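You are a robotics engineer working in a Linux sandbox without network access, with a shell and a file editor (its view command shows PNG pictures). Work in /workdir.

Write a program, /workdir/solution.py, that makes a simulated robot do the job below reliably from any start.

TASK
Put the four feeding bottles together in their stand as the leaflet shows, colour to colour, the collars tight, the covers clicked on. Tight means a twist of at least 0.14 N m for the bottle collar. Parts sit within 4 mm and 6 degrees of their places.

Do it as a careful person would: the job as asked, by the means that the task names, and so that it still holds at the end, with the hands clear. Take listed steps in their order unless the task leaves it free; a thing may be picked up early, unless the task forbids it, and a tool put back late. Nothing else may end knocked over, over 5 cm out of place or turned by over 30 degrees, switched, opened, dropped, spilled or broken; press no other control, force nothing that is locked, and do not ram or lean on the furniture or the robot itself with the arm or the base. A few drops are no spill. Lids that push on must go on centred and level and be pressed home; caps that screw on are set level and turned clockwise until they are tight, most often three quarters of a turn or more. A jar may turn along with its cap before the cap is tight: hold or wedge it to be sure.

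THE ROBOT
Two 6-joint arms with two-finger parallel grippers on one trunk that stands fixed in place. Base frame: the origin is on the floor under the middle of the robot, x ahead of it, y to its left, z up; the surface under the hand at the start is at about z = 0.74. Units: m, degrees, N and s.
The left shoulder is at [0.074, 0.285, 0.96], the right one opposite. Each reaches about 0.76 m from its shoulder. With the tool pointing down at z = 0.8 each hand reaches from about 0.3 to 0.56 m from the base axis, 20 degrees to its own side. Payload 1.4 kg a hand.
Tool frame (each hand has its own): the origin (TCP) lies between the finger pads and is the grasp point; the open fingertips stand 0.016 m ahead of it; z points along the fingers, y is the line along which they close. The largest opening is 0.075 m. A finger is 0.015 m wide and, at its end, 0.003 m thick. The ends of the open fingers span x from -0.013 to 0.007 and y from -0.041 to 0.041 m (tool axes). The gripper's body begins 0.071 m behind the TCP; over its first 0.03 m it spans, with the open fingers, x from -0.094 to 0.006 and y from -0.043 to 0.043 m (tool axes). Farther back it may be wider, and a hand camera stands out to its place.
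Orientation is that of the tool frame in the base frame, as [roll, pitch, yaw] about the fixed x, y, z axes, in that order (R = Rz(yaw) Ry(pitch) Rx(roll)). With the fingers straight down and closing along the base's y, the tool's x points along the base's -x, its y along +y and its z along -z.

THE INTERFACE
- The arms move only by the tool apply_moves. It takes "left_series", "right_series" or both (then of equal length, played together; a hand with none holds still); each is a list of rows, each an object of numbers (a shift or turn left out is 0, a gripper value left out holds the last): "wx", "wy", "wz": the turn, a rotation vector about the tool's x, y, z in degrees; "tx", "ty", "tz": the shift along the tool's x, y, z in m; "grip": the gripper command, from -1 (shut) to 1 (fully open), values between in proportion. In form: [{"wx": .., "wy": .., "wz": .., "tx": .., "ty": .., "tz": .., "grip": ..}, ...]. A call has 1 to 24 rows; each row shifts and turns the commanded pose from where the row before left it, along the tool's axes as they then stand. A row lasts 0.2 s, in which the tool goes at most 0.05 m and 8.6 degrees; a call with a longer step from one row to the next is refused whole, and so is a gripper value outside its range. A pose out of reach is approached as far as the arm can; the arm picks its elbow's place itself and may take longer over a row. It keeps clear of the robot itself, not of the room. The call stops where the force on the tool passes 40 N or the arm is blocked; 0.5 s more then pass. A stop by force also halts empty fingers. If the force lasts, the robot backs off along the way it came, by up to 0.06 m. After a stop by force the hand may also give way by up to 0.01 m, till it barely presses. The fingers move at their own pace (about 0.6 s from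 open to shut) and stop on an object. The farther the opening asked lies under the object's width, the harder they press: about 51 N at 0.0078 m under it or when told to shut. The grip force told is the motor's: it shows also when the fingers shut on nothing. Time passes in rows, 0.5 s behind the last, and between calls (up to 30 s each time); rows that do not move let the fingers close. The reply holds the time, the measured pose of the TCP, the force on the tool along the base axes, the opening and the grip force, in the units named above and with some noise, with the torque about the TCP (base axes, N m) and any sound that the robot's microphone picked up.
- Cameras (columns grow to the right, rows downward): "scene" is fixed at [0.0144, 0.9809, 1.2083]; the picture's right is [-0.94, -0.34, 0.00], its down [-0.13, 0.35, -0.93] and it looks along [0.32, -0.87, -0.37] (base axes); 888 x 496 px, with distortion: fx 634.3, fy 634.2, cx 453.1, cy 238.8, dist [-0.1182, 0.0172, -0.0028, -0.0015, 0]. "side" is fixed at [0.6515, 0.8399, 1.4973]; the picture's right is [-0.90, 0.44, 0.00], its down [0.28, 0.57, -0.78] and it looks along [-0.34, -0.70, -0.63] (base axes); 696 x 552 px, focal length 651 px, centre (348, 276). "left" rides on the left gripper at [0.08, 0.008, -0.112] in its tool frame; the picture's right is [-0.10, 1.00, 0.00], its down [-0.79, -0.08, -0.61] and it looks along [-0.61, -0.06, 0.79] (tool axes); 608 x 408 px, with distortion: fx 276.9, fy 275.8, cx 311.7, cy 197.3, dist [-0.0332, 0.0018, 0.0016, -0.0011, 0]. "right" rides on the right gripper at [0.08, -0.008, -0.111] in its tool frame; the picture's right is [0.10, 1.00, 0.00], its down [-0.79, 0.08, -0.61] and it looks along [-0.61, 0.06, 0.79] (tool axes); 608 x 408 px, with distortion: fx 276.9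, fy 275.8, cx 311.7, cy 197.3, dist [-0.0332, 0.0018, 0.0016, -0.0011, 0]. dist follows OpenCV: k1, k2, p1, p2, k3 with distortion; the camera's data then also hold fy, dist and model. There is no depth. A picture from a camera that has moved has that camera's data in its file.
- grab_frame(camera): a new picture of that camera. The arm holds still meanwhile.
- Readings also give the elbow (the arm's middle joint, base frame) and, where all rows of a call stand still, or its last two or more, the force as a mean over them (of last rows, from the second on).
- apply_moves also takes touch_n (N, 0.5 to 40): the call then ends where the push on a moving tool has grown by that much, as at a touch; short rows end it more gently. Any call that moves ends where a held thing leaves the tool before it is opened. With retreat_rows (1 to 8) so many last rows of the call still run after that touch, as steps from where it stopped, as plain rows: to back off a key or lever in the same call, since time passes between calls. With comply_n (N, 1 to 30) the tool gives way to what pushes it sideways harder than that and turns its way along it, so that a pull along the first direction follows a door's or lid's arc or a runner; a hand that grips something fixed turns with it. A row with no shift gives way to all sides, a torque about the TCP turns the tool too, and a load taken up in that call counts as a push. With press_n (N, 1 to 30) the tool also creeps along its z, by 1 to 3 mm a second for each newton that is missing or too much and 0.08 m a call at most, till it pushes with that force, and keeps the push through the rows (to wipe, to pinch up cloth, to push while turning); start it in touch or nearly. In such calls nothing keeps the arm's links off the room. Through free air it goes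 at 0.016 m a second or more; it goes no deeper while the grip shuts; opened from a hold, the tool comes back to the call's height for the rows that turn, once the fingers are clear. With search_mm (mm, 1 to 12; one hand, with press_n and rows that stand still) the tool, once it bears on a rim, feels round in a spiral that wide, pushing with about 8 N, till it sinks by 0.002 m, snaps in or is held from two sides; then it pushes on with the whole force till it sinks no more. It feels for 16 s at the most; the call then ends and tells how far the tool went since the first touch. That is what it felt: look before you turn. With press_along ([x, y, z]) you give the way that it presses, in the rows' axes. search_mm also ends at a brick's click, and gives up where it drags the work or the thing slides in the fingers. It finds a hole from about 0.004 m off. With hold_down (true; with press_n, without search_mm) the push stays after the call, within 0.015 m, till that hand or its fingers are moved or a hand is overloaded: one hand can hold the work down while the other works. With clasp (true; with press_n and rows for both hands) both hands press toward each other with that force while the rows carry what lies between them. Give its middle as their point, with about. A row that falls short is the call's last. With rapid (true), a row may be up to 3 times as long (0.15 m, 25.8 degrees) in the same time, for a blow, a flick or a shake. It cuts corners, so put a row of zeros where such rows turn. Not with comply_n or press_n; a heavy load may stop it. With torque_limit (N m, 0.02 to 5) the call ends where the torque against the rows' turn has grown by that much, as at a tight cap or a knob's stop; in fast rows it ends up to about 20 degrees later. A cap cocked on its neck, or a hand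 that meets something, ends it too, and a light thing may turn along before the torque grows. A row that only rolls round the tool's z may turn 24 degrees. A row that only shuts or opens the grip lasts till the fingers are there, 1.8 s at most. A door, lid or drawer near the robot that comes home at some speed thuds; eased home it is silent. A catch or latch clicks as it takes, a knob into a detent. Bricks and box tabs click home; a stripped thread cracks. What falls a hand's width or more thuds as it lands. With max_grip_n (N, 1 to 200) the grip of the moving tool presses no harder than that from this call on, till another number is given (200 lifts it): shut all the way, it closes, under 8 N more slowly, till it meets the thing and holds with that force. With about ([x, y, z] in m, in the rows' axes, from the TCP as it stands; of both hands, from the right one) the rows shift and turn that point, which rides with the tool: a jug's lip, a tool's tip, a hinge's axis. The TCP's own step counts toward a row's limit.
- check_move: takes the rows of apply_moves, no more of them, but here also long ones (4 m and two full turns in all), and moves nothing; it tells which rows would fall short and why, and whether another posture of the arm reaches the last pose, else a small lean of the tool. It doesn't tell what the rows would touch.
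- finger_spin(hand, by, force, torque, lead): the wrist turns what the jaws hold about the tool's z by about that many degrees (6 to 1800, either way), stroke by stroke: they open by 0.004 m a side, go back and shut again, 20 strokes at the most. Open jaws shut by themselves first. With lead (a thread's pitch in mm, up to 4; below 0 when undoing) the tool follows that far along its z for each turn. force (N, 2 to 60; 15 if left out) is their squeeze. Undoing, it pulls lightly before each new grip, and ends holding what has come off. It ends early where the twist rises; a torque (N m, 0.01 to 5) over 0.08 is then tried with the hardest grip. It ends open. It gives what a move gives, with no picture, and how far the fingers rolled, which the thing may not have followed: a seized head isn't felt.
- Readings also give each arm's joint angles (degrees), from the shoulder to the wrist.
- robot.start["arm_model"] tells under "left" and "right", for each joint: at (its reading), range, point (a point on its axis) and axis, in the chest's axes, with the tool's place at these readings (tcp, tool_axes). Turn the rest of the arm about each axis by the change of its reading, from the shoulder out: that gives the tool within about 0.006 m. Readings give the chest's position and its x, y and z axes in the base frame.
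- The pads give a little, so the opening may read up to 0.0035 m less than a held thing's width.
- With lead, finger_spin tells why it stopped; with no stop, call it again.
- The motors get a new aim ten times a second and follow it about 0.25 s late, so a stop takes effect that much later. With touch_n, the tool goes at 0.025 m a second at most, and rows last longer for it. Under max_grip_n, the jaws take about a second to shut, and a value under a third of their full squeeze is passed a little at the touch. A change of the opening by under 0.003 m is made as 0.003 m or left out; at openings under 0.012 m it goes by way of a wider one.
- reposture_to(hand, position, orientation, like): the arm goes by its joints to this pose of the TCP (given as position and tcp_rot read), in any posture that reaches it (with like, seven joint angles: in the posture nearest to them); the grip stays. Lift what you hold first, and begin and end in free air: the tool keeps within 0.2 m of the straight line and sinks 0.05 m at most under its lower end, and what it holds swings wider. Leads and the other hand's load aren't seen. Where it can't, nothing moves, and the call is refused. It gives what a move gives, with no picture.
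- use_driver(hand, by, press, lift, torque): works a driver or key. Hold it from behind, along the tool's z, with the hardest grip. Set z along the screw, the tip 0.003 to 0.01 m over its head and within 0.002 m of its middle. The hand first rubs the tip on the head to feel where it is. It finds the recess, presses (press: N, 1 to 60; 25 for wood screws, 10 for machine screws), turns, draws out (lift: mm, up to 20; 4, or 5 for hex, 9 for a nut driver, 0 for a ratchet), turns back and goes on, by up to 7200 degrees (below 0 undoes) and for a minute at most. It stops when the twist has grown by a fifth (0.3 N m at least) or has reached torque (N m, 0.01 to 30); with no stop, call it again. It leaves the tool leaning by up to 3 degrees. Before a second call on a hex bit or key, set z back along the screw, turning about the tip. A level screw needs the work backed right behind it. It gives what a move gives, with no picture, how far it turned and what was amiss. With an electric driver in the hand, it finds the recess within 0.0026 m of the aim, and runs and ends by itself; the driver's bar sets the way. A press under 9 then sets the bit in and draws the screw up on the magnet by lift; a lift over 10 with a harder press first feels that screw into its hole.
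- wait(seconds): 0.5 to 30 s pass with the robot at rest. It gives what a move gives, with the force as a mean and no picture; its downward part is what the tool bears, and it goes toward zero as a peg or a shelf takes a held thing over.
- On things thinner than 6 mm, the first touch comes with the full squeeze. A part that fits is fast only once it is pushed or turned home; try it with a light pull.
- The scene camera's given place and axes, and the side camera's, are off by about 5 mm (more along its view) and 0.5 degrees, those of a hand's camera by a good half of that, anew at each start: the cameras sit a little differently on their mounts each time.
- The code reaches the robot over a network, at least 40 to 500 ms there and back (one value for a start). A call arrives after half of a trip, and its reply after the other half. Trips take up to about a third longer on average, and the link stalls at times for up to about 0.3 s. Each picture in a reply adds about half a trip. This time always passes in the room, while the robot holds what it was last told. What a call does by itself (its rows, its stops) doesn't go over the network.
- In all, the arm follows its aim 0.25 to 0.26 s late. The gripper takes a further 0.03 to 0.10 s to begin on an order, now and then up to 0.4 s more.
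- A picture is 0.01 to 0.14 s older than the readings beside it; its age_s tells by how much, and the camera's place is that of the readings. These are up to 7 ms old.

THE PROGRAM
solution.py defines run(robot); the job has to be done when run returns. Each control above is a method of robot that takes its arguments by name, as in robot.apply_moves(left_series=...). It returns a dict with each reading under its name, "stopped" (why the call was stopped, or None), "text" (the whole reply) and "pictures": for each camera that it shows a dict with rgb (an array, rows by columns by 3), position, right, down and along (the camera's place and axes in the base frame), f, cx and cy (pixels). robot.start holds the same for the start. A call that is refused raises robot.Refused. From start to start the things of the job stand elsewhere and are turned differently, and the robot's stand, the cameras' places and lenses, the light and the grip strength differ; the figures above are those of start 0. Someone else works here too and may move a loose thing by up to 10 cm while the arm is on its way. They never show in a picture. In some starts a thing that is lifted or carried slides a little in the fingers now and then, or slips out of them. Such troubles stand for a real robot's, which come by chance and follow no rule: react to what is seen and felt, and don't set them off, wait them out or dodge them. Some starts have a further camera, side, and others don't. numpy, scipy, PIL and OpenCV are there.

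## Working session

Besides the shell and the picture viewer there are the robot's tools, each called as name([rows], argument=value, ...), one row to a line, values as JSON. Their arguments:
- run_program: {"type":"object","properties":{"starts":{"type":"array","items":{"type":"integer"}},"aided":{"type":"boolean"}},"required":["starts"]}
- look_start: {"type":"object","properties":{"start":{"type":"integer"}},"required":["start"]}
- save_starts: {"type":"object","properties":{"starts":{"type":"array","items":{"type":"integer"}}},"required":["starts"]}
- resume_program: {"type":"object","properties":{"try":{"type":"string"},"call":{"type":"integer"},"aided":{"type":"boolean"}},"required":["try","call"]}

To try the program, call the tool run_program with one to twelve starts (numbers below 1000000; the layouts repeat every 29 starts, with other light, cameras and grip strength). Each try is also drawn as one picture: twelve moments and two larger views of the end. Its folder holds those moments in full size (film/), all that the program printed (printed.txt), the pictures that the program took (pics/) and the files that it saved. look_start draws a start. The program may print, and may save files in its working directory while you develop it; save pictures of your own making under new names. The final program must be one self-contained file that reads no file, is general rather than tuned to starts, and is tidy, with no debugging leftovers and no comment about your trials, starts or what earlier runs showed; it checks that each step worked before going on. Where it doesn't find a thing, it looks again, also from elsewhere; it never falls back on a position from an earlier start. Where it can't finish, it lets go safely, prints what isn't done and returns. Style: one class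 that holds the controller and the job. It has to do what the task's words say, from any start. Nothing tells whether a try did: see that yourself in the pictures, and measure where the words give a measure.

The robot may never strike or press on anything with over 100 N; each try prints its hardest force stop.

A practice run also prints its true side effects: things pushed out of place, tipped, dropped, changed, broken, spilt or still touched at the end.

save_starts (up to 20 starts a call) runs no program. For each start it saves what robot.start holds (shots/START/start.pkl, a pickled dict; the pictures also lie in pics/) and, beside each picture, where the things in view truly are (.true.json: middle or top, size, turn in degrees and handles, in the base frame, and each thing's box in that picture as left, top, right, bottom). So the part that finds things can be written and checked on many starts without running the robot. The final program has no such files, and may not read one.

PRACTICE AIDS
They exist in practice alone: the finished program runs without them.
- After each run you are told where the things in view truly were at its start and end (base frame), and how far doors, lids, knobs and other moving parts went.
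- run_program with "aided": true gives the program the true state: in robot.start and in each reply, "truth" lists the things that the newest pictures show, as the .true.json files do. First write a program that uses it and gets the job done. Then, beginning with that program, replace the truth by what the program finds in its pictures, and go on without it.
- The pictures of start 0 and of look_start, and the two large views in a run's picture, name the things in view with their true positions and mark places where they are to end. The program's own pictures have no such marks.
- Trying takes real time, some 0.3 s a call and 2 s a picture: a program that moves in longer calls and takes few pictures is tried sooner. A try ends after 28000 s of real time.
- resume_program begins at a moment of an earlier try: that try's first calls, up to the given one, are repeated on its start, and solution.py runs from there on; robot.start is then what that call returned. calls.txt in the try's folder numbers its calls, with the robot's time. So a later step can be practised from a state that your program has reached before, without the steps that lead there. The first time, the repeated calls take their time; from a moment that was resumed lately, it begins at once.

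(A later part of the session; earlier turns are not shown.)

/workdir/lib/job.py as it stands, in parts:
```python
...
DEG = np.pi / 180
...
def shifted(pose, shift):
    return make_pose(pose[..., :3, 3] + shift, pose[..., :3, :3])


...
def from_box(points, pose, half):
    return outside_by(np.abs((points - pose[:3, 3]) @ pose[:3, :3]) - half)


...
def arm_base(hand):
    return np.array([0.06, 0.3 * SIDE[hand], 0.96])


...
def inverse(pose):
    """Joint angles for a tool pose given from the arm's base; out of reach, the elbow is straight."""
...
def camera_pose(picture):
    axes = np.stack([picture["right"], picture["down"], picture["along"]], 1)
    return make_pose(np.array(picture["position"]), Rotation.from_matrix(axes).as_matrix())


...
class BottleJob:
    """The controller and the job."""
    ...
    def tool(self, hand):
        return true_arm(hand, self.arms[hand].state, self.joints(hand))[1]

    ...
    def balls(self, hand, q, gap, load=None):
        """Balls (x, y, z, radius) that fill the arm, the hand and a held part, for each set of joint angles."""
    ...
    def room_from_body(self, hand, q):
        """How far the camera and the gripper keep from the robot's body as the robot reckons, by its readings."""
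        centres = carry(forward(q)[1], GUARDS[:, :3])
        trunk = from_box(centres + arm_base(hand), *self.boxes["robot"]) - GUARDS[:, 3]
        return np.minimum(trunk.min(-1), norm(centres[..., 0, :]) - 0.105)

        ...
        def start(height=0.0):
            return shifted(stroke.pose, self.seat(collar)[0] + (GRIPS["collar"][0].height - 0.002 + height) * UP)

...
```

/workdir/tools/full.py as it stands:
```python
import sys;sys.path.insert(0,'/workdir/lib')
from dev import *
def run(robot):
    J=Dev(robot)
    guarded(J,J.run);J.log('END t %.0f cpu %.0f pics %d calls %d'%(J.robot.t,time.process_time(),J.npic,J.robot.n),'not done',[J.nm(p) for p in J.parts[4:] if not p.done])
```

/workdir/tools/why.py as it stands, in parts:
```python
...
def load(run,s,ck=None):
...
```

```bash
cd /workdir; cat src/g_plan.py src/h_handle.py
```

```text
    # ------------------------------------------------------------ planning

    def grasps(self, hand, part, grip, place=None, way=None, leans=slice(None)):
        """For each angle between tool and part, the best tool pose that holds it at a place, and its cost.

        Without a place, the part is where it lies. The hand comes along the given way, or else as to pick it up.
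        """
        foot, axis = place or self.where(part)
        poses = poses_round(foot + grip.height * axis, axis, LEANS, PINCH + [0, 0, grip.short])
        ways = STANDOFF * way_out(poses[leans], grip) if way is None else way
        cost = np.full(poses.shape[:2], np.inf)
        cost[leans] = self.costs(hand, poses[leans], ways, grip.opening, [part] if place else [])
        return poses[np.arange(len(LEANS)), cost.argmin(1)], cost.min(1)

    def free_spots(self, part, near, tilt):
        """Places on the table for a part that rests at that tilt, the roomiest and nearest first."""
        low, high = self.work_area
        spots = np.array([[x, y, TABLE + 0.01] for x in np.arange(low[0], high[0], 0.03)
                          for y in np.arange(low[1], high[1], 0.03)])
        room = np.full(len(spots), 0.12)
        for other in self.parts:
            if other.known and not other.hand and other is not part:
                for share in (0, 1):
                    end = other.foot + share * PROFILES[other.kind][-1, 1] * other.axis
                    size = {"ring": 0.075, "bottle": 0.05}.get(other.kind, 0.025)
                    room = np.minimum(room, norm((spots - end)[:, :2]) - size)
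        for box in self.fixtures():
            room = np.minimum(room, from_box(spots, *box))
        length = PROFILES[part.kind][-1, 1] * (tilt > 0)
        reach = np.minimum(*(norm((spots - arm_base(hand))[:, :2]) for hand in SIDE))
        merit = np.where(room > max(0.04, 0.01 + length / 2),
                         room - 0.25 * norm((spots - near)[:, :2]) - np.maximum(reach - 0.5, 0), -np.inf)
        while np.isfinite(merit.max()):
            spot = spots[merit.argmax()] * [1, 1, 0]
            merit[norm((spots - spot)[:, :2]) < 0.05] = -np.inf
            for axis in axes_at([tilt])[::3]:
                yield spot + (TABLE + resting_height(part.kind, axis)) * UP - length / 2 * axis * [1, 1, 0], axis

    def plan(self, part, aside=False):
        """How to bring a part to its seat, or only aside to a spot from which it can be brought there.

        Gives the cost, the hand, the grip, the pose to pick it in, and a spot if it is to be set down first.
        """
        how, usual, best = HANDLING[part.kind], GRIPS[part.kind][0], Record(cost=np.inf)
        awkward = ((np.abs(LEANS) / DEG - how.lean) / 50) ** 2 + 0.5 * (LEANS < 0)
        seat = part.ring.foot + (PLATE + how.seat) * UP, UP
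        fits = {hand: self.grasps(hand, part, usual, seat, how.pauses[0] * UP)[1] + awkward for hand in SIDE}
        if aside and min(cost.min() for cost in fits.values()) > TIGHT_SPOT:  # its seat is not free yet
            fits = {hand: awkward for hand in SIDE}
        picks = [(hand, grip, *self.grasps(hand, part, grip)) for hand in SIDE for grip in GRIPS[part.kind]]
        for hand, grip, _, cost in picks:
            cost += sum(1.5 * (np.abs(LEANS - old.lean) < 6 * DEG) for old in part.failed
                        if old.hand == hand and old.grip == grip)

        def consider(hand, grip, poses, total, spot):
            if total.min() < best.cost:
                vars(best).update(cost=total.min(), hand=hand, grip=grip, pose=poses[total.argmin()],
                                  lean=LEANS[total.argmin()], spot=spot)

        for hand, grip, poses, cost in picks:
            if grip is usual and not aside:
                consider(hand, grip, poses, cost + fits[hand], None)
        giver, _, _, cost = min(picks, key=lambda pick: pick[3].min())
        taker = min(fits, key=lambda hand: fits[hand].min())
        enough = cost.min() + fits[taker].min() + DETOUR + 3 * RESTING_COST
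        near = np.array([0.38, 0.12 * (SIDE[taker] + SIDE[giver]), TABLE])
        for tilt in RESTING_TILTS[part.kind][:2 if part.axis[2] < 0.9 else 1]:
            for tried, spot in enumerate(self.free_spots(part, near, tilt)):
                if best.cost <= enough + tried / 20 or tried > 80:
                    break
                onward = min((self.grasps(hand, part, usual, spot, leans=np.isfinite(cost))[1] + cost).min()
                             for hand, cost in fits.items())
                for hand, grip, poses, cost in picks:
                    total = cost + DETOUR + onward + (grip is not usual) + (grip.short / 0.005) ** 2
                    if total.min() < best.cost:
                        total += self.grasps(hand, part, grip, spot, 0.03 * UP, np.isfinite(cost))[1]
                        consider(hand, grip, poses, total, spot)
        return best

    def pick_cost(self, part):
        return min(self.grasps(hand, part, grip)[1].min() for hand in SIDE for grip in GRIPS[part.kind])

    def in_the_way(self, other, part, cost):
        """Whether a part could be brought to its seat much more easily without another one."""
        if min(self.apart(other, part.ring.foot), self.apart(other, part.foot)) > 0.14:
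            return False
        other.known = False
        easier = self.plan(part).cost < cost - TIGHT_SPOT / 2
        other.known = True
        return easier

    def walled_in(self, part):
        """Whether a loose part would be much harder to take with the stand full."""
        if from_box(part.foot, *self.stand()) > 0.15:
            return False
        posts, now = self.posts, self.pick_cost(part)
        self.posts = posts + [(kind, ring.foot + (PLATE + HANDLING[kind].seat) * UP, UP)
                              for ring in self.rings for kind in ("bottle", "cover")]
        later = self.pick_cost(part)
        self.posts = posts
        return later > now + 4

    # ------------------------------------------------------------ handling

    def pick(self, part, plan):
        """Takes a part up as planned, following it with the camera on the way in."""
        hand, pose, how, planned = plan.hand, plan.pose, HANDLING[part.kind], self.where(part)
        self.park(other_hand(hand))
        self.set_gap(hand, plan.grip.opening)
        way = way_out(pose, plan.grip)
        self.travel(hand, self.solve(hand, shifted(pose, STANDOFF * way)))
        for short, within in ((0.025, 0.003), (0.0, 0.0015)):
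            self.doubt([part], [0.002, 0.002, 0], [0, 0, 0.03])
            self.look(hand)
            part.lost |= part.share > 0.4 and part.match < 0.4 and not (part.setbacks and part.filled > 0.85)
            goal = aligned(pose, *planned, *self.where(part))
            if part.lost or norm((goal - pose)[:3, 3]) > 0.008 or angle_between(planned[1], part.axis) > 10 * DEG:
                raise RuntimeError("it is not where it was")
            self.glide(hand, shifted(goal, (short + 0.003) * way), 0.012)
            self.settle(hand, shifted(goal, short * way), within)
        self.set_gap(hand, 0, how.force)
        if not 0.5 * plan.grip.width < self.gap(hand) < plan.grip.opening - 0.003:
            part.lost = True
            raise RuntimeError("the fingers have missed it")
        tool = self.tool(hand)
        at_stand = from_box(part.foot, *self.stand()) < 0.02 or part.foot[2] > TABLE + 0.03
        foot, axis = ([1, 0, 1] * (vector @ tool[:3, :3]) for vector in (part.foot - tool[:3, 3], part.axis))
        part.hand, part.grip, self.arms[hand].held = hand, plan.grip, part
        self.set_part(part, foot, axis, [0.001, 0.001, 0.001], 0.01)
        self.rise(hand, how.pauses[0] if at_stand else 0.03)
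        self.check_hold(part)

    def check_hold(self, part, strict=True, swing=0):
        """Measures how a part lies in the fingers, where it may have swung so many degrees. Returns its slide."""
        if self.gap(part.hand) < 0.003:
            raise RuntimeError("it has slipped out of the fingers")
        foot, axis = part.foot.copy(), part.axis.copy()
        self.doubt([part], [0.001, 0.0002, 0.001], [0.003, 0.01 + swing / 500, 0.003], PINCH)
        view = self.look(part.hand)
        if part.match < 0.75:
            self.find_in_fingers(view, part, swing)
        if part.match < 0.35:
            self.find_in_fingers(view, part, 32)
        if strict and part.match < 0.25 and part.filled < 0.6 and part.share > 0.15:
            raise RuntimeError("it does not show in the fingers")
        return max(norm(part.foot - foot), 0.05 * angle_between(part.axis, axis))

    def placing(self, part, foot, axis, drop):
        """The best tool pose in which to bring the held part down on a place; None if there is none."""
        poses = swung(aligned(self.tool(part.hand), *self.where(part), foot, axis), foot, np.c_[SPINS] * axis)
        cost = self.costs(part.hand, poses, drop * UP, part.grip.opening)
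        return poses[cost.argmin()] if np.isfinite(cost.min()) else None

    def put(self, part, place, pauses, strict=True):
        """Sets the held part down where place() says, and lets go. It is checked at two heights on the way."""
        hand, how, (high, low), nudge = part.hand, HANDLING[part.kind], pauses, NUDGES[0]

        def above(height):
            aside = turn(2, np.arctan2(-pose[0, 1], pose[1, 1])) @ nudge
            return shifted(aligned(pose, *self.where(part, pose), *place()), height * UP + aside)

        for _ in range(4):
            pose = self.placing(part, *place(), high)
            if pose is None:
                raise RuntimeError("the hand cannot put it there")
            self.travel(hand, self.solve(hand, above(high)))
            slide = self.check_hold(part, strict, 16 * (part.kind == "vent"))  # its long tube swings easily
            if strict and self.stand_lost:
                raise RuntimeError("the stand is not where it was")
            if slide < 0.005:
                break
        self.settle(hand, above(high), 0.002, part.foot)
        for tried, nudge in enumerate(NUDGES):
            self.glide(hand, above(low + 0.002), 0.015)
            self.check_hold(part, strict and part.kind != "vent", 8 * bool(tried))
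            self.settle(hand, above(low), 0.0012, part.foot)
            self.glide(hand, above(0.6 * low), 0.008)
            if self.feel_down(part, above, how.press * strict) < how.proud or not strict:
                break
            self.ease(hand)
        else:
            raise RuntimeError("it does not go down on its place")
        if part.kind == "teat":  # it goes over the vent's knob only as it gets round again
            self.set_gap(hand, self.gap(hand) + 0.0065, how.force)
            self.bear(hand, above(-0.002), part.foot, [0])
        elif part.kind == "collar" and abs(place()[1][2]) < 0.1:  # on its side, it topples unless it is quite flat
            self.set_gap(hand, 0, 1.5)
            self.bear(hand, above(-0.006), part.foot, [1, 2])
        else:
            self.ease(hand)
        self.let_go(hand)

    def feel_down(self, part, above, press):
        """Lowers the held part till it stays put under that push. Returns how high over its place it is."""
        def height():
            return -self.miss(part.hand, above(0), part.foot)[0][2]

        force, floor = 0, 0.003 if part.kind == "teat" else -0.003
        for _ in range(14):
            before = height()
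            self.bear(part.hand, above(max(before - 0.005, floor - 0.003)), part.foot, [force])
            if self.gap(part.hand) < 0.003:
                raise RuntimeError("it has slipped out of the fingers")
            stuck, caught = before - height() < 0.0018, height() > HANDLING[part.kind].proud
            if height() < floor or stuck and force >= (min(press, 1.5) if caught else press):
                break
            force = force + 1.5 if stuck else max(force - 1.5, 0)
        return height()

    def let_go(self, hand):
        """Opens the fingers; a part that they held is taken to be where it was then."""
        part = self.arms[hand].held
        if part:
            self.set_part(part, *self.where(part), 0.004, 0.1)
            part.hand = self.arms[hand].held = None
        self.set_gap(hand, part.grip.opening if part else self.gap(hand) + 0.014)

    def lay_down(self, part, planned=None):
        """Sets the held part down on the table, at the planned spot or at one that the hand can get to."""
        hand, (near, held_axis) = part.hand, self.where(part)
        tilts = RESTING_TILTS[part.kind] + [angle_between(held_axis, UP) / DEG]  # if need be, just as it is held
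        spots = [planned] * bool(planned) + [spot for tilt in tilts for spot in self.free_spots(part, near, tilt)]
        for spare, (foot, axis) in product((0, 0.006, 0.015), spots):  # the hand may need room under the part
            if self.placing(part, foot + spare * UP, axis, 0.03) is not None:
                self.put(part, lambda: (foot + spare * UP, axis), (0.03, 0.012), strict=False)
                lying = abs(axis[2]) < 0.999
                self.set_part(part, foot, axis, [0.004, 0.004, 0.0003], np.array([0.005, 0.005, 0.1]) * lying)
                self.rise(hand, 0.05)
                self.look(hand)
                part.lost |= (lying or spare > 0) and part.match < 0.6
                return
        raise RuntimeError("there is no room to set it down")

    def free_hand(self, hand):
        """After a setback: opens the fingers, lifts the hand clear, and lays down what it still holds."""
        part = self.arms[hand].held
        self.call("wait", seconds=0.5)
        if part and self.gap(hand) < 0.003:
            self.let_go(hand)
            part.known, part.lost, part.foot[2] = False, True, TABLE
        elif not part and self.reply[hand + "_gripper_force"] > 2:
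            self.let_go(hand)
        if self.tool(hand)[2, 3] < TABLE + 0.22:
            self.rise(hand, HANDLING[part.kind].pauses[0] if self.arms[hand].held else 0.05)
        if self.arms[hand].held:
            self.check_hold(part, False, 16)
            self.lay_down(part)

    def recover(self):
        for hand, arm in self.arms.items():
            for _ in range(3):
                try:
                    self.free_hand(hand)
                    break
                except (RuntimeError, self.robot.Refused) as trouble:
                    print(f"The {hand} hand is not free yet: {trouble}.")
            if arm.held:
                arm.held.lost = True
                self.let_go(hand)
```

View /workdir/v/a.jpg

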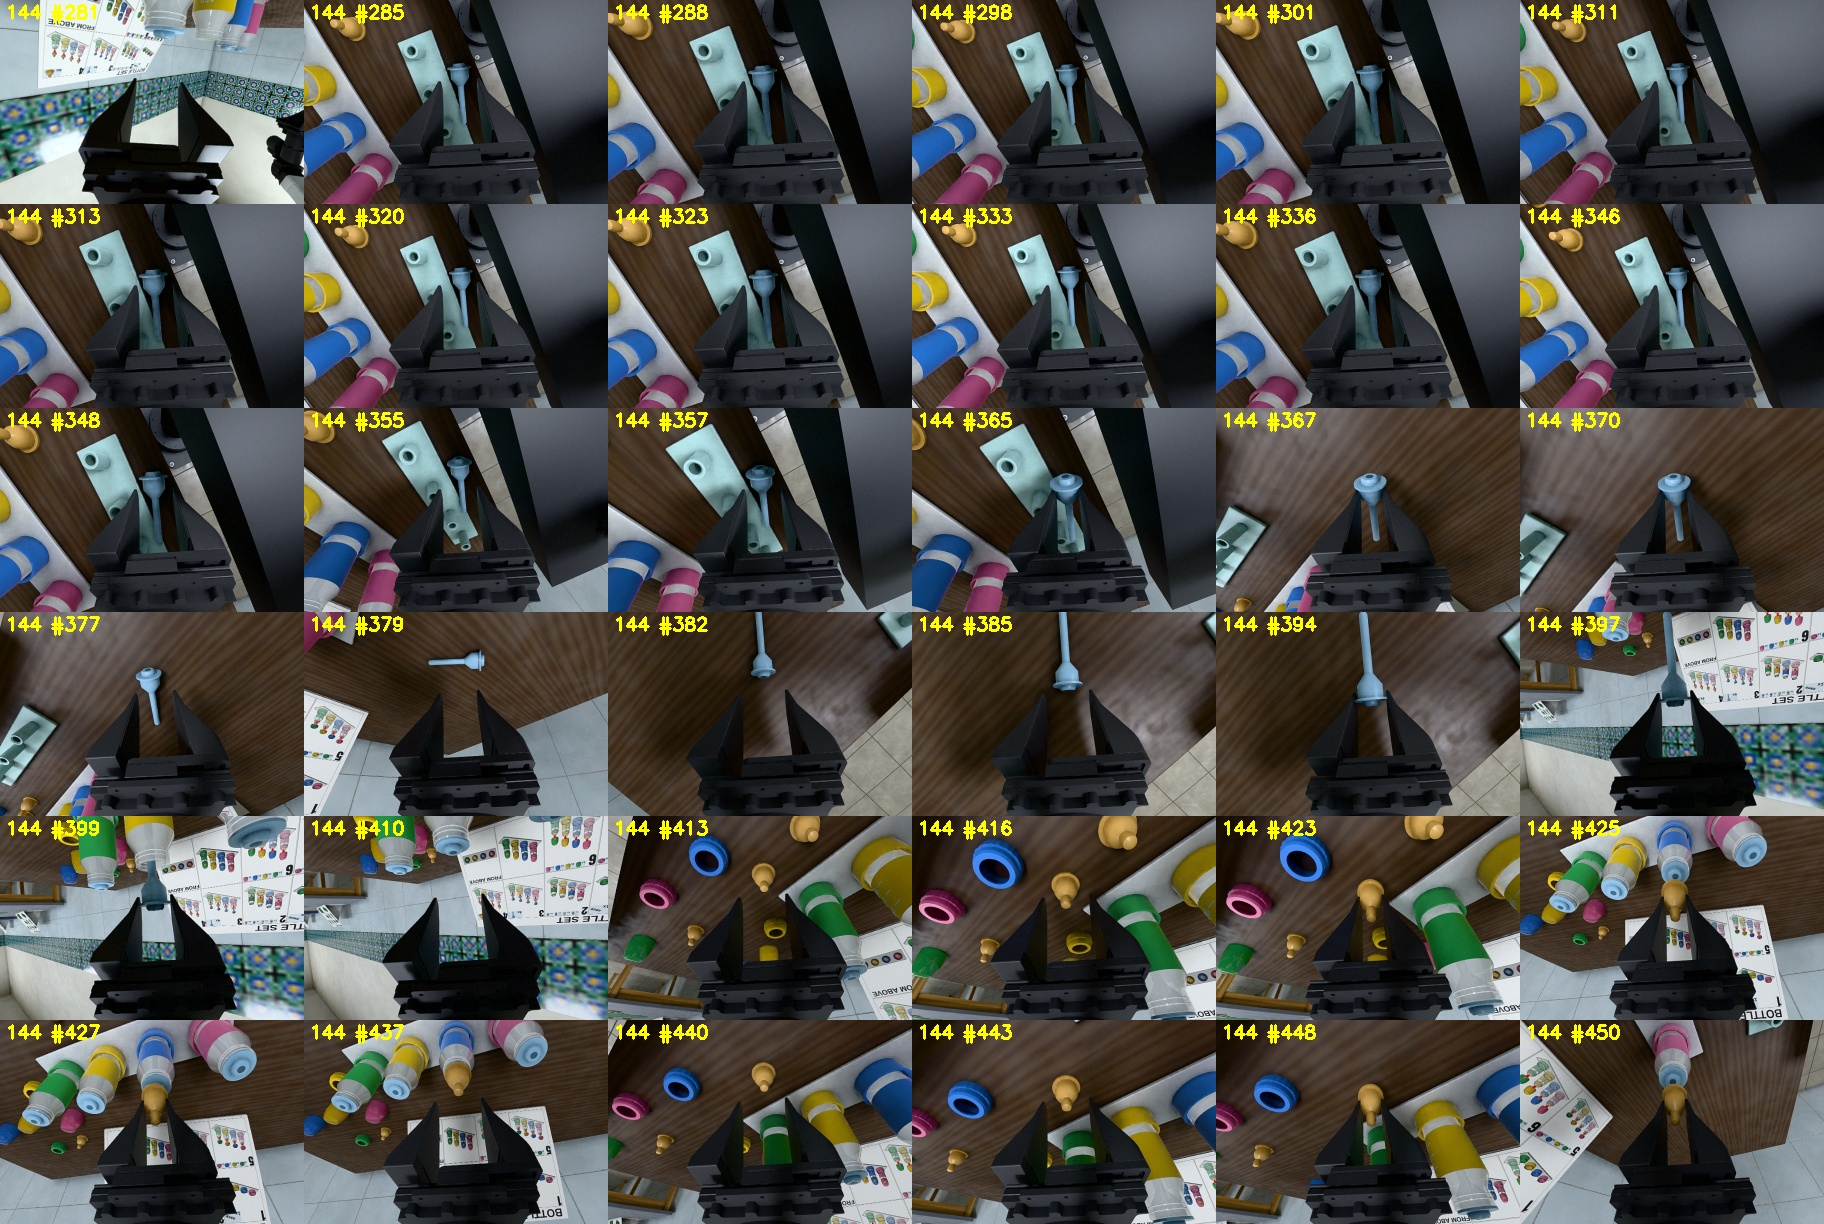

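View /workdir/v/b.jpg

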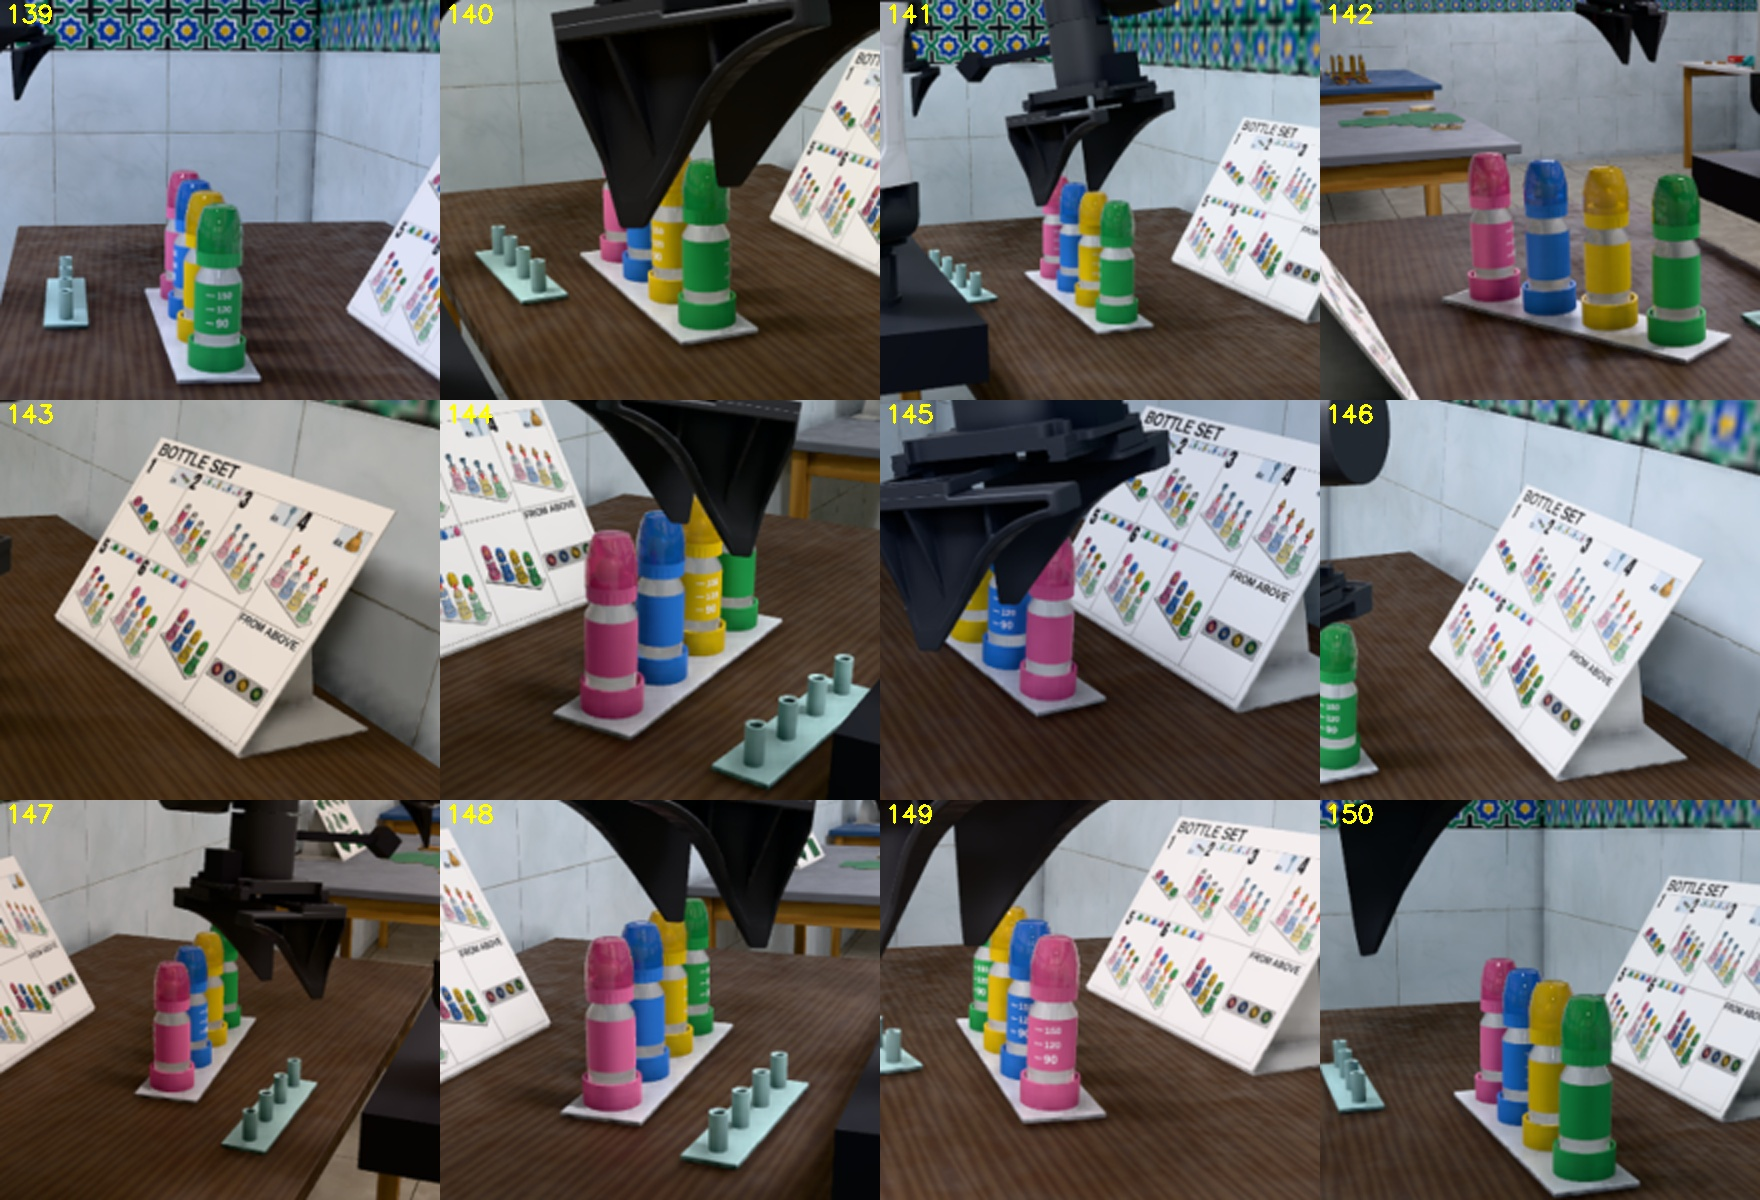

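```bash
cd /workdir; sed -n 283,356p runs/047_start144/calls.txt | tr '\n' ';' | cut -c1-2500; echo; ls runs/047_start144/pics | sed -n 180,190p; cat > /tmp/t4.py <<'E'
import sys;sys.path.insert(0,'/workdir/lib')
import glob,json,pickle,numpy as np
from job import *
np.set_printoptions(precision=1,suppress=True,linewidth=170)
d='/workdir/runs/047_start144'
calls=[int(l.split()[0]) for l in open(d+'/calls.txt') if 'grab_frame' in l]
f=sorted([p for p in glob.glob(d+'/pics/*.png') if '/000_' not in p],key=lambda n:int(n.split('/')[-1].split('_')[0]))
class Rb: start=pickle.load(open('/workdir/shots/28/start.pkl','rb'))
J=BottleJob(Rb());hand='left'
for c,p in zip(calls,f):
    if 283<c<366:
        cam=camera_pose(json.load(open(p[:-4]+'.json')));tool=cam@np.linalg.inv(J.arms[hand].mount)
        q=inverse(shifted(tool,-arm_base(hand)));ce,r=J.balls(hand,q[None],.038);g=from_box(ce[0],*J.boxes['robot'])-r
        print(c,tool[:3,3]*1e3,'x',tool[:3,0]*100,'z',tool[:3,2]*100,'q',q/DEG,'room %.1f ball %d'%(g.min()*1e3,g.argmin()),'guard %.1f'%(J.room_from_body(hand,q[None])[0]*1e3))
E
python3 /tmp/t4.py; ls -d runs/*_start28 runs/*_start115 runs/*_start57 runs/*_start86 2>/dev/null
```

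```text
283 475.6 s apply_moves;284 478.5 s apply_moves;285 478.6 s grab_frame;286 480.2 s apply_moves;287 481.1 s apply_moves;288 481.2 s grab_frame;289 482.6 s apply_moves;290 483.5 s apply_moves;291 484.4 s apply_moves;292 485.4 s apply_moves;293 486.6 s wait;294 488.1 s apply_moves;295 489.2 s wait;296 493.1 s apply_moves;297 494.2 s apply_moves;298 494.4 s grab_frame;299 496.0 s apply_moves;300 496.9 s apply_moves;301 497.1 s grab_frame;302 498.4 s apply_moves;303 499.3 s apply_moves;304 500.1 s apply_moves;305 501.0 s apply_moves;306 502.2 s wait;307 503.7 s apply_moves;308 504.9 s wait;309 508.8 s apply_moves;310 509.8 s apply_moves;311 509.9 s grab_frame;312 511.7 s apply_moves;313 511.9 s grab_frame;314 513.5 s apply_moves;315 514.7 s wait;316 516.2 s apply_moves;317 517.4 s wait;318 521.2 s apply_moves;319 522.1 s apply_moves;320 522.3 s grab_frame;321 524.1 s apply_moves;322 524.9 s apply_moves;323 525.1 s grab_frame;324 526.7 s apply_moves;325 527.6 s apply_moves;326 528.4 s apply_moves;327 529.5 s apply_moves;328 530.7 s wait;329 532.2 s apply_moves;330 533.4 s wait;331 537.5 s apply_moves;332 538.4 s apply_moves;333 538.5 s grab_frame;334 540.3 s apply_moves;335 541.2 s apply_moves;336 541.5 s grab_frame;337 542.8 s apply_moves;338 543.7 s apply_moves;339 544.5 s apply_moves;340 545.6 s apply_moves;341 546.8 s wait;342 548.3 s apply_moves;343 549.5 s wait;344 555.7 s apply_moves;345 556.6 s apply_moves;346 556.8 s grab_frame;347 558.5 s apply_moves;348 558.7 s grab_frame;349 560.3 s apply_moves;350 561.5 s wait;351 563.0 s apply_moves;352 564.1 s wait;353 567.6 s apply_moves;354 569.1 s apply_moves;355 569.3 s grab_frame;356 571.0 s apply_moves;

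267_right.png
278_right.json
278_right.png
281_right.json
281_right.png
284_right.json
284_right.png
289_right.json
289_right.png
292_right.json
292_right.png
285 [213.2 200.2 831. ] x [-26.2 -87.8  40.2] z [-13.5 -37.9 -91.6] q [  0.6   1.6 149.5  37.5  22.2 -70.8] room 11.0 ball 52 guard 19.3
288 [213.1 197.6 795.3] x [-26.3 -87.5  40.6] z [-14.  -38.2 -91.4] q [ -0.1  11.  152.1  25.6  22.5 -71.4] room 9.1 ball 52 guard 13.6
298 [212.4 199.  833.4] x [-26.9 -87.6  40.1] z [-13.5 -37.8 -91.6] q [  0.2   0.9 149.4  38.2  22.2 -70.9] room 11.6 ball 52 guard 19.9
301 [213.1 198.5 795. ] x [-26.4 -87.6  40.3] z [-13.8 -38.  -91.5] q [  0.1  10.9 152.2  25.5  22.3 -71.2] room 9.0 ball 52 guard 13.4
311 [216.6 199.5 835.3] x [-26.8 -87.8  39.7] z [-13.1 -37.5 -91.8] q [  0.2   1.  148.5  38.7  22.  -71. ] room 15.9 ball 52 guard 24.3
313 [211.3 199.2 795.5] x [-26.9 -87.6  40.1] z [-14.3 -37.6 -91.6] q [  0.1  10.7 152.2  26.   22.  -70.7] room 7.5 ball 52 guard 12.2
320 [214.8 199.7 835.4] x [-27.9 -87.2  40.2] z [-13.8 -37.8 -91.6] q [  0.3   1.2 148.4  39.   22.1 -70.1] room 14.9 ball 52 guard 23.6
323 [213.6 197.8 794.2] x [-27.4 -87.3  40.4] z [-14.6 -37.7 -91.5] q [ -0.3  11.7 151.6  25.7  22.2 -70.8] room 10.1 ball 52 guard 15.1
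333 [214.9 200.7 834.7] x [-28.  -87.3  39.9] z [-13.4 -37.6 -91.7] q [  0.5   1.2 148.6  38.8  22.  -69.9] room 14.4 ball 52 guard 23.2
336 [211.6 198.4 794.9] x [-29.3 -86.6  40.5] z [-15.7 -37.4 -91.4] q [ -0.3  11.8 151.2  26.6  22.  -69.4] room 8.8 ball 52 guard 14.8
346 [214.8 198.6 835. ] x [-30.4 -86.7  39.5] z [-15.1 -36.6 -91.8] q [ -0.7   2.  147.6  39.5  21.6 -69.4] room 15.6 ball 52 guard 25.5
348 [211.2 201.4 795.3] x [-30.  -86.6  40. ] z [-16.3 -36.6 -91.6] q [  0.2  11.8 150.8  27.5  21.5 -68.4] room 8.9 ball 52 guard 15.2
355 [222.5 187.2 834.6] x [-33.7 -94.    5.6] z [-19.1   1.  -98.2] q [-19.2   3.6 138.3  48.7   3.1 -88.9] room 25.5 ball 46 guard 46.2
357 [213.5 190.8 797.4] x [-34.  -93.9   5.6] z [-19.9   1.3 -98. ] q [-19.1   9.2 143.6  38.4   3.  -88.6] room 13.5 ball 52 guard 24.1
365 [217.7 187.4 802.1] x [-34.5 -93.7   5.3] z [-16.1   0.4 -98.7] q [-19.8   7.  144.   37.8   2.9 -89.1] room 15.7 ball 52 guard 26.6
runs/027_start28
runs/042_start115
```

```bash
cd /workdir; cat > solution.py <<'E'
import numpy as np,cv2
def run(robot):
    print(robot.start['text'][:900])
    r=robot.wait(seconds=0.5);print({k:v for k,v in r.items() if k.startswith('left')})
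    for c in ('scene','side','left'):
        try: cv2.imwrite('probe_%s.png'%c,np.asarray(robot.grab_frame(camera=c)['pictures'][c]['rgb'])[...,::-1])
        except Exception as e: print(c,e)
E
```

```text
(no output)
```

resume_program(try="047_start144", call=291)

```text
start 144: the program ran to its end; ended at 486 s after 4 calls; force stops 0; side effects: feed drier is still touched; picture: runs/048_start144/film.png
truly, at the start (base frame, m): bottle stand middle [0.426, 0.15, 0.758], turned -90.0 degrees; feeding bottle middle [0.554, 0.29, 0.802], turned 84.0 degrees; vent tube middle [0.363, 0.415, 0.751], turned 161.0 degrees; latex teat middle [0.338, -0.018, 0.76], turned -172.0 degrees; feeding bottle middle [0.586, 0.572, 0.802], turned 159.0 degrees; vent tube middle [0.492, 0.398, 0.751], turned 40.0 degrees; latex teat middle [0.325, -0.216, 0.76], turned 89.0 degrees; feeding bottle middle [0.533, 0.072, 0.802], turned -9.0 degrees; vent tube middle [0.22, 0.22, 0.755], turned -19.0 degrees; latex teat middle [0.328, 0.06, 0.76], turned 4.0 degrees; feeding bottle middle [0.459, 0.553, 0.802], turned 172.0 degrees; vent tube middle [0.322, 0.142, 0.751], turned -139.0 degrees; latex teat middle [0.639, -0.12, 0.76], turned 59.0 degrees; bottle collar middle [0.237, -0.156, 0.75], turned -117.0 degrees; teat cover middle [0.539, -0.069, 0.765], turned 44.0 degrees; bottle collar middle [0.267, -0.045, 0.75], turned -63.0 degrees
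truly, at the end (base frame, m): bottle stand middle [0.426, 0.15, 0.758], turned -90.0 degrees; feeding bottle middle [0.429, 0.286, 0.81], turned 83.0 degrees; vent tube middle [0.43, 0.194, 0.831], turned 130.0 degrees; latex teat middle [0.338, -0.018, 0.76], turned -172.0 degrees; feeding bottle middle [0.43, 0.194, 0.81], turned 130.0 degrees; vent tube middle [0.429, 0.285, 0.831], turned 132.0 degrees; latex teat middle [0.325, -0.216, 0.76], turned 89.0 degrees; feeding bottle middle [0.429, 0.106, 0.81], turned -18.0 degrees; vent tube middle [0.22, 0.22, 0.755], turned -19.0 degrees; latex teat middle [0.328, 0.06, 0.76], turned 4.0 degrees; feeding bottle middle [0.429, 0.015, 0.81], turned 78.0 degrees; vent tube middle [0.429, 0.015, 0.831], turned -123.0 degrees; latex teat middle [0.639, -0.12, 0.76], turned 59.0 degrees; bottle collar middle [0.237, -0.156, 0.75], turned -117.0 degrees; teat cover middle [0.539, -0.069, 0.765], turned 44.0 degrees; bottle collar middle [0.267, -0.045, 0.75], turned -63.0 degrees
time_s: 484.4
left_position: [0.2142, 0.1964, 0.7744]
left_tcp_rot: [179.5, -24.5, -107.0]
left_force: [-2.8, 2.2, 14.8]
left_torque: [0.77, -0.72, 0.31]
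left_finger_gap: 0.0373
left_gripper_force: 0.1
left_joint angles: [0.0, 17.2, 0.0, 153.2, 17.7, 66.8, 71.2]
left_elbow: [0.158, 0.3001, 1.212]
right_position: [0.2217, -0.5205, 1.0216]
right_tcp_rot: [-179.9, 10.2, 125.3]
right_force: [0.3, -0.4, -1.1]
right_torque: [-0.03, -0.02, 0.02]
right_finger_gap: 0.047
right_gripper_force: 0.1
right_joint angles: [-53.7, 1.2, 0.0, 93.0, 75.6, 90.3, 1.0]
right_elbow: [0.0748, -0.321, 1.224]
left joints allow a turn about the tool's z of: [80.0, -20.0]
chest position: [-0.0004, 0.0001, 0.96]
chest axes: [[1.0, 0.0, 0.0002], [0.0, 1.0, 0.0], [-0.0002, 0.0, 1.0]]
{'left_position': [0.2142, 0.1964, 0.7744], 'left_tcp_rot': [179.5, -24.5, -107.0], 'left_force': [-2.4, 2.1, 14.0], 'left_mean force': [-1.99, 2.34, 14.18], 'left_torque': [0.72, -0.64, 0.28], 'left_finger_gap': 0.0374, 'left_gripper_force': 0.0, 'left_joint angles': [0.0, 17.2, 0.0, 153.2, 17.7, 66.8, 71.2], 'left_elbow': [0.158, 0.3001, 1.212]}
```

```bash
cd /workdir; cp /tmp/solution_046.py solution.py; ls runs/048_start144 runs/048_start144/pics; python3 - <<'E'
import json,glob
for f in glob.glob('/workdir/shots/28/pics/*.true.json'):
    for t in (lambda d:d if isinstance(d,list) else d.get('things',d))(json.load(open(f))):
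        if 'drier' in str(t): print(f[-20:],t)
E
python3 - <<'E'
import cv2,numpy as np,glob
ims=[cv2.imread(f) for f in sorted(glob.glob('/workdir/runs/048_start144/probe_*.png'))]
h=600;cv2.imwrite('/workdir/v/a.jpg',np.hstack([cv2.resize(i,(i.shape[1]*h//i.shape[0],h)) for i in ims]))
E
```

```text
runs/048_start144:
calls.txt
film
film.png
pics
printed.txt
probe_left.png
probe_scene.png
probe_side.png
solution.py

runs/048_start144/pics:
326_scene.json
326_scene.png
327_side.json
327_side.png
328_left.json
328_left.png
```

View /workdir/v/a.jpg

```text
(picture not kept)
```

```bash
cd /workdir; cp tools/full.py solution.py; sed -n 1,81p lib/dev.py | cut -c1-220
```

```text
from devtools import *
import time,traceback,re
class Wrap:
    def __init__(s,robot,n=0): s.r=robot;s.start=robot.start;s.n=n;s.f=open('log.txt','a');s.truth=None;s.t=0
    def log(s,*a): print(*a,file=s.f,flush=True)
    def __getattr__(s,name):
        if name=='Refused': return s.r.Refused
        def f(**k):
            r=getattr(s.r,name)(**k);s.n+=1
            if r.get('truth'): s.truth=r['truth']
            if 'time_s' in r:
                s.t=r['time_s'];hs=[h for h in SIDE if h+'_series' in k or k.get('hand')==h] or list(SIDE)
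                o=' '.join('%s=%s'%(a,len(b) if a.endswith('series') else np.round(b,4) if not isinstance(b,str) else b) for a,b in k.items())
                s.log('  #%d %.1f %s'%(s.n,s.t,o if name=='apply_moves' else name+' '+o),*['%s %s F%s T%s g%.1f/%.0f'%(r[h+'_position'],r[h+'_tcp_rot'],r[h+'_force'],r[h+'_torque'],r[h+'_finger_gap']*1e3,r[h+'_gripper_fo
                   *[l for l in r['text'].split('\n') if not re.match('time_s|left_|right_|chest|truth|.*joints allow',l)],*([a+'='+str(b) for a,b in r.items() if not re.match('time_s|left_|right_|chest|truth|text|pictur
            return r
        return f
class Dev(BottleJob):
    keep=2;cap=3000;EXTRA=('surveyed','work_area','heard','eyes','stand_lost','knocks')
    def __init__(s,robot):
        super().__init__(Wrap(robot));s.npic=0;s.log=s.robot.log;os.makedirs('d',exist_ok=True);s.tag=''
    def open_view(s,hand,pic):
        if s.keep: pickle.dump(dict(cam=hand,tag=s.tag,pic=pic,r={k:v for k,v in s.reply.items() if k not in('pictures','text','truth')},job=s.pack() if s.keep>1 else None),open('d/%03d.pkl'%s.npic,'wb'))
        return super().open_view(hand,pic)
    def look(s,hand):
        was=[p.lost for p in s.parts];v=super().look(hand);cv2.imwrite('d/%03d.jpg'%s.npic,overlay(s,v,2)[:620],[1,85])
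        s.log('  look %d #%d %s'%(s.npic,s.robot.n,hand),' '.join('%s%s%d'%(p.kind[:3],p.paint[0],p.match*100) for p in s.parts if p.known and p.shown>=8),*['%s:%s%s'%('LOST' if p.lost else 'FOUND',s.nm(p),np.round(p.foo
    watch=None
    def tell(s):
        if s.watch is None or not s.robot.truth: return
        s.log('  TRUTH',*['%s %s yaw %.0f tilt %.0f;'%(KN[t['name']],np.round(np.array(t['centre'])*1e3),t['yaw'],t['tilt']) for t in s.robot.truth if t['name']=='bottle stand' or KN.get(t['name']) in('bottle','collar') 
    def tighten(s,p):
        s.watch=p.ring
        try: super().tighten(p)
        finally: s.watch=None
    def nm(s,p): return p.kind+str((p.index[0]-2*ARM_SIZE)//6%4)+p.paint[0]
    def advance(s,p):
        if s.robot.t>s.cap: raise SystemError('cap')
        s.nstep=getattr(s,'nstep',0)+1;s.save('%d'%s.robot.n);s.log('STEP',s.nm(p),'ring',p.ring.paint,'setbacks',p.setbacks,'t %.0f cpu %.0f'%(s.robot.t,time.process_time()),p.foot*1e3,p.axis)
        try: super().advance(p)
        except Exception as e: s.log('TROUBLE',s.nm(p),repr(e),[f.name for f in traceback.extract_tb(e.__traceback__)][2:]);raise
    def plan(s,p,aside=False):
        t=time.process_time();r=super().plan(p,aside);s.log(' PLAN %.1f'%r.cost,*([s.nm(p),r.hand,'h%.0f'%(r.grip.height*1e3),'z',r.pose[:3,2],'lean %.0f'%(angle_between(-r.pose[:3,2],p.axis)/DEG),r.spot] if np.isfinite(
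    def check_hold(s,p,*A,**K):
        s.old=p.foot.copy(),p.axis.copy()
        try: return super().check_hold(p,*A,**K)
        finally: s.log(' HOLD',s.nm(p),p.foot*1e3,p.axis*100,'m%.2f s%.2f g%.1f'%(p.match,p.share,s.gap(p.hand)*1e3),s.err(p),*(['SLID',d*1e3,'%.0f'%a] if ((a:=angle_between(p.axis,s.old[1])/DEG)>4)|(norm(d:=p.foot-s.old
    def true_of(s,p):
        f,a=s.where(p);m=f+a*PROFILES[p.kind][-1,1]/2;c=[t for t in s.robot.truth or [] if KN.get(t['name'])==p.kind and norm(t['centre']-m)<.03]
        return (np.array(c[0]['centre'])-m,c[0]['tilt'],np.arccos(a[2])/DEG) if c else None
    def err(s,p):
        a=s.true_of(p)
        if not a: return ''
        o='TILT %.0f/%.0f'%a[1:]
        for q in (s.stack(p.ring) if p.ring else [])[::-1]:
            if b:=s.true_of(q): return o+' ERR %s %s'%(q.kind,((a[0]-b[0])*1e3).round(1))
        return o
    def go(s,h,path):
        try: super().go(h,path)
        finally:
            if (d:=norm((forward(path[-1])[1]-read_pose(s.reply,h))[:3,3]))>.015: s.log('  GOMISS %.0f'%(d*1e3))
    def feel_down(s,p,above,press):
        r=super().feel_down(p,above,press);s.log(' DOWN',s.nm(p),'%.1f'%(r*1e3),s.miss(p.hand,above(0),p.foot)[0]*1e3);return r
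    def find_stand(s):
        if s.stand_lost: s.log(' STANDLOST')
        return super().find_stand()
    def let_go(s,h):
        p=s.arms[h].held
        if p and p.ring: f,a=s.where(p);s.log(' LETGO',s.nm(p),(f-s.seat(p)[0])*1e3 if p.kind=='bottle' or s.stack(p.ring) else f*1e3,a*100)
        super().let_go(h)
    def verify(s,p,fresh=False):
        try: super().verify(p,fresh)
        finally: s.log(' VERIFY',s.nm(p),(p.foot+HANDLING[p.kind].rim*(p.axis-s.seat(p)[1])-s.seat(p)[0])*1e3,p.axis*100,'m%.2f s%.2f f%.2f'%(p.match,p.share,p.filled),s.err(p)[:12])
    def choose_stroke(s,*a):
        r=super().choose_stroke(*a);s.log(' STROKE',r.hand,'cost %.1f angle %.0f'%(r.cost,r.angle/DEG),'z',r.pose[:3,2],'lean',r.lean/DEG);return r
    def film(s,tag,cams=('side',)):
        for c in cams:
            if c in s.robot.start['pictures'] or 1:
                try: r=s.robot.grab_frame(camera=c)
                except Exception: continue
                cv2.imwrite('d/%s_%s.jpg'%(tag,c),np.asarray(r['pictures'][c]['rgb'])[...,::-1])
```

run_program(starts=[144], aided=true)

```text
start 144: the program ran to its end; ended at 1633 s after 1070 calls; force stops 0; side effects: none; picture: runs/049_start144/film.png
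truly, at the start (base frame, m): bottle stand middle [0.426, 0.15, 0.758], turned -90.0 degrees; feeding bottle middle [0.554, 0.29, 0.802], turned 84.0 degrees; vent tube middle [0.363, 0.415, 0.751], turned 161.0 degrees; latex teat middle [0.338, -0.018, 0.76], turned -172.0 degrees; feeding bottle middle [0.586, 0.572, 0.802], turned 159.0 degrees; vent tube middle [0.492, 0.398, 0.751], turned 40.0 degrees; latex teat middle [0.325, -0.216, 0.76], turned 89.0 degrees; feeding bottle middle [0.533, 0.072, 0.802], turned -9.0 degrees; vent tube middle [0.22, 0.22, 0.755], turned -19.0 degrees; latex teat middle [0.328, 0.06, 0.76], turned 4.0 degrees; feeding bottle middle [0.459, 0.553, 0.802], turned 172.0 degrees; vent tube middle [0.322, 0.142, 0.751], turned -139.0 degrees; latex teat middle [0.639, -0.12, 0.76], turned 59.0 degrees; bottle collar middle [0.237, -0.156, 0.75], turned -117.0 degrees; teat cover middle [0.539, -0.069, 0.765], turned 44.0 degrees; bottle collar middle [0.267, -0.045, 0.75], turned -63.0 degrees
truly, at the end (base frame, m): bottle stand middle [0.426, 0.15, 0.758], turned -90.0 degrees; feeding bottle middle [0.431, 0.286, 0.81], turned -1.0 degrees; vent tube middle [0.431, 0.195, 0.831], turned 44.0 degrees; latex teat middle [0.431, 0.195, 0.894], turned 136.0 degrees; feeding bottle middle [0.43, 0.194, 0.81], turned 44.0 degrees; vent tube middle [0.431, 0.286, 0.831], turned 28.0 degrees; latex teat middle [0.43, 0.014, 0.894], turned 47.0 degrees; feeding bottle middle [0.43, 0.106, 0.81], turned -101.0 degrees; vent tube middle [0.431, 0.107, 0.831], turned 31.0 degrees; latex teat middle [0.431, 0.286, 0.894], turned -48.0 degrees; feeding bottle middle [0.43, 0.015, 0.81], turned 21.0 degrees; vent tube middle [0.43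, 0.014, 0.831], turned 142.0 degrees; latex teat middle [0.431, 0.107, 0.894], turned 24.0 degrees; bottle collar middle [0.431, 0.286, 0.87], turned 128.0 degrees; teat cover middle [0.431, 0.286, 0.896], turned 52.0 degrees; bottle collar middle [0.43, 0.194, 0.87], turned 82.0 degrees
The vent for the yellow ring: the left hand does not get to its place.
The vent for the yellow ring: the left hand does not get to its place.
The vent for the yellow ring: the left hand does not get to its place.
The vent for the yellow ring: the left hand does not get to its place.
The vent for the yellow ring: the left hand does not get to its place.
All four bottles are put together.
```

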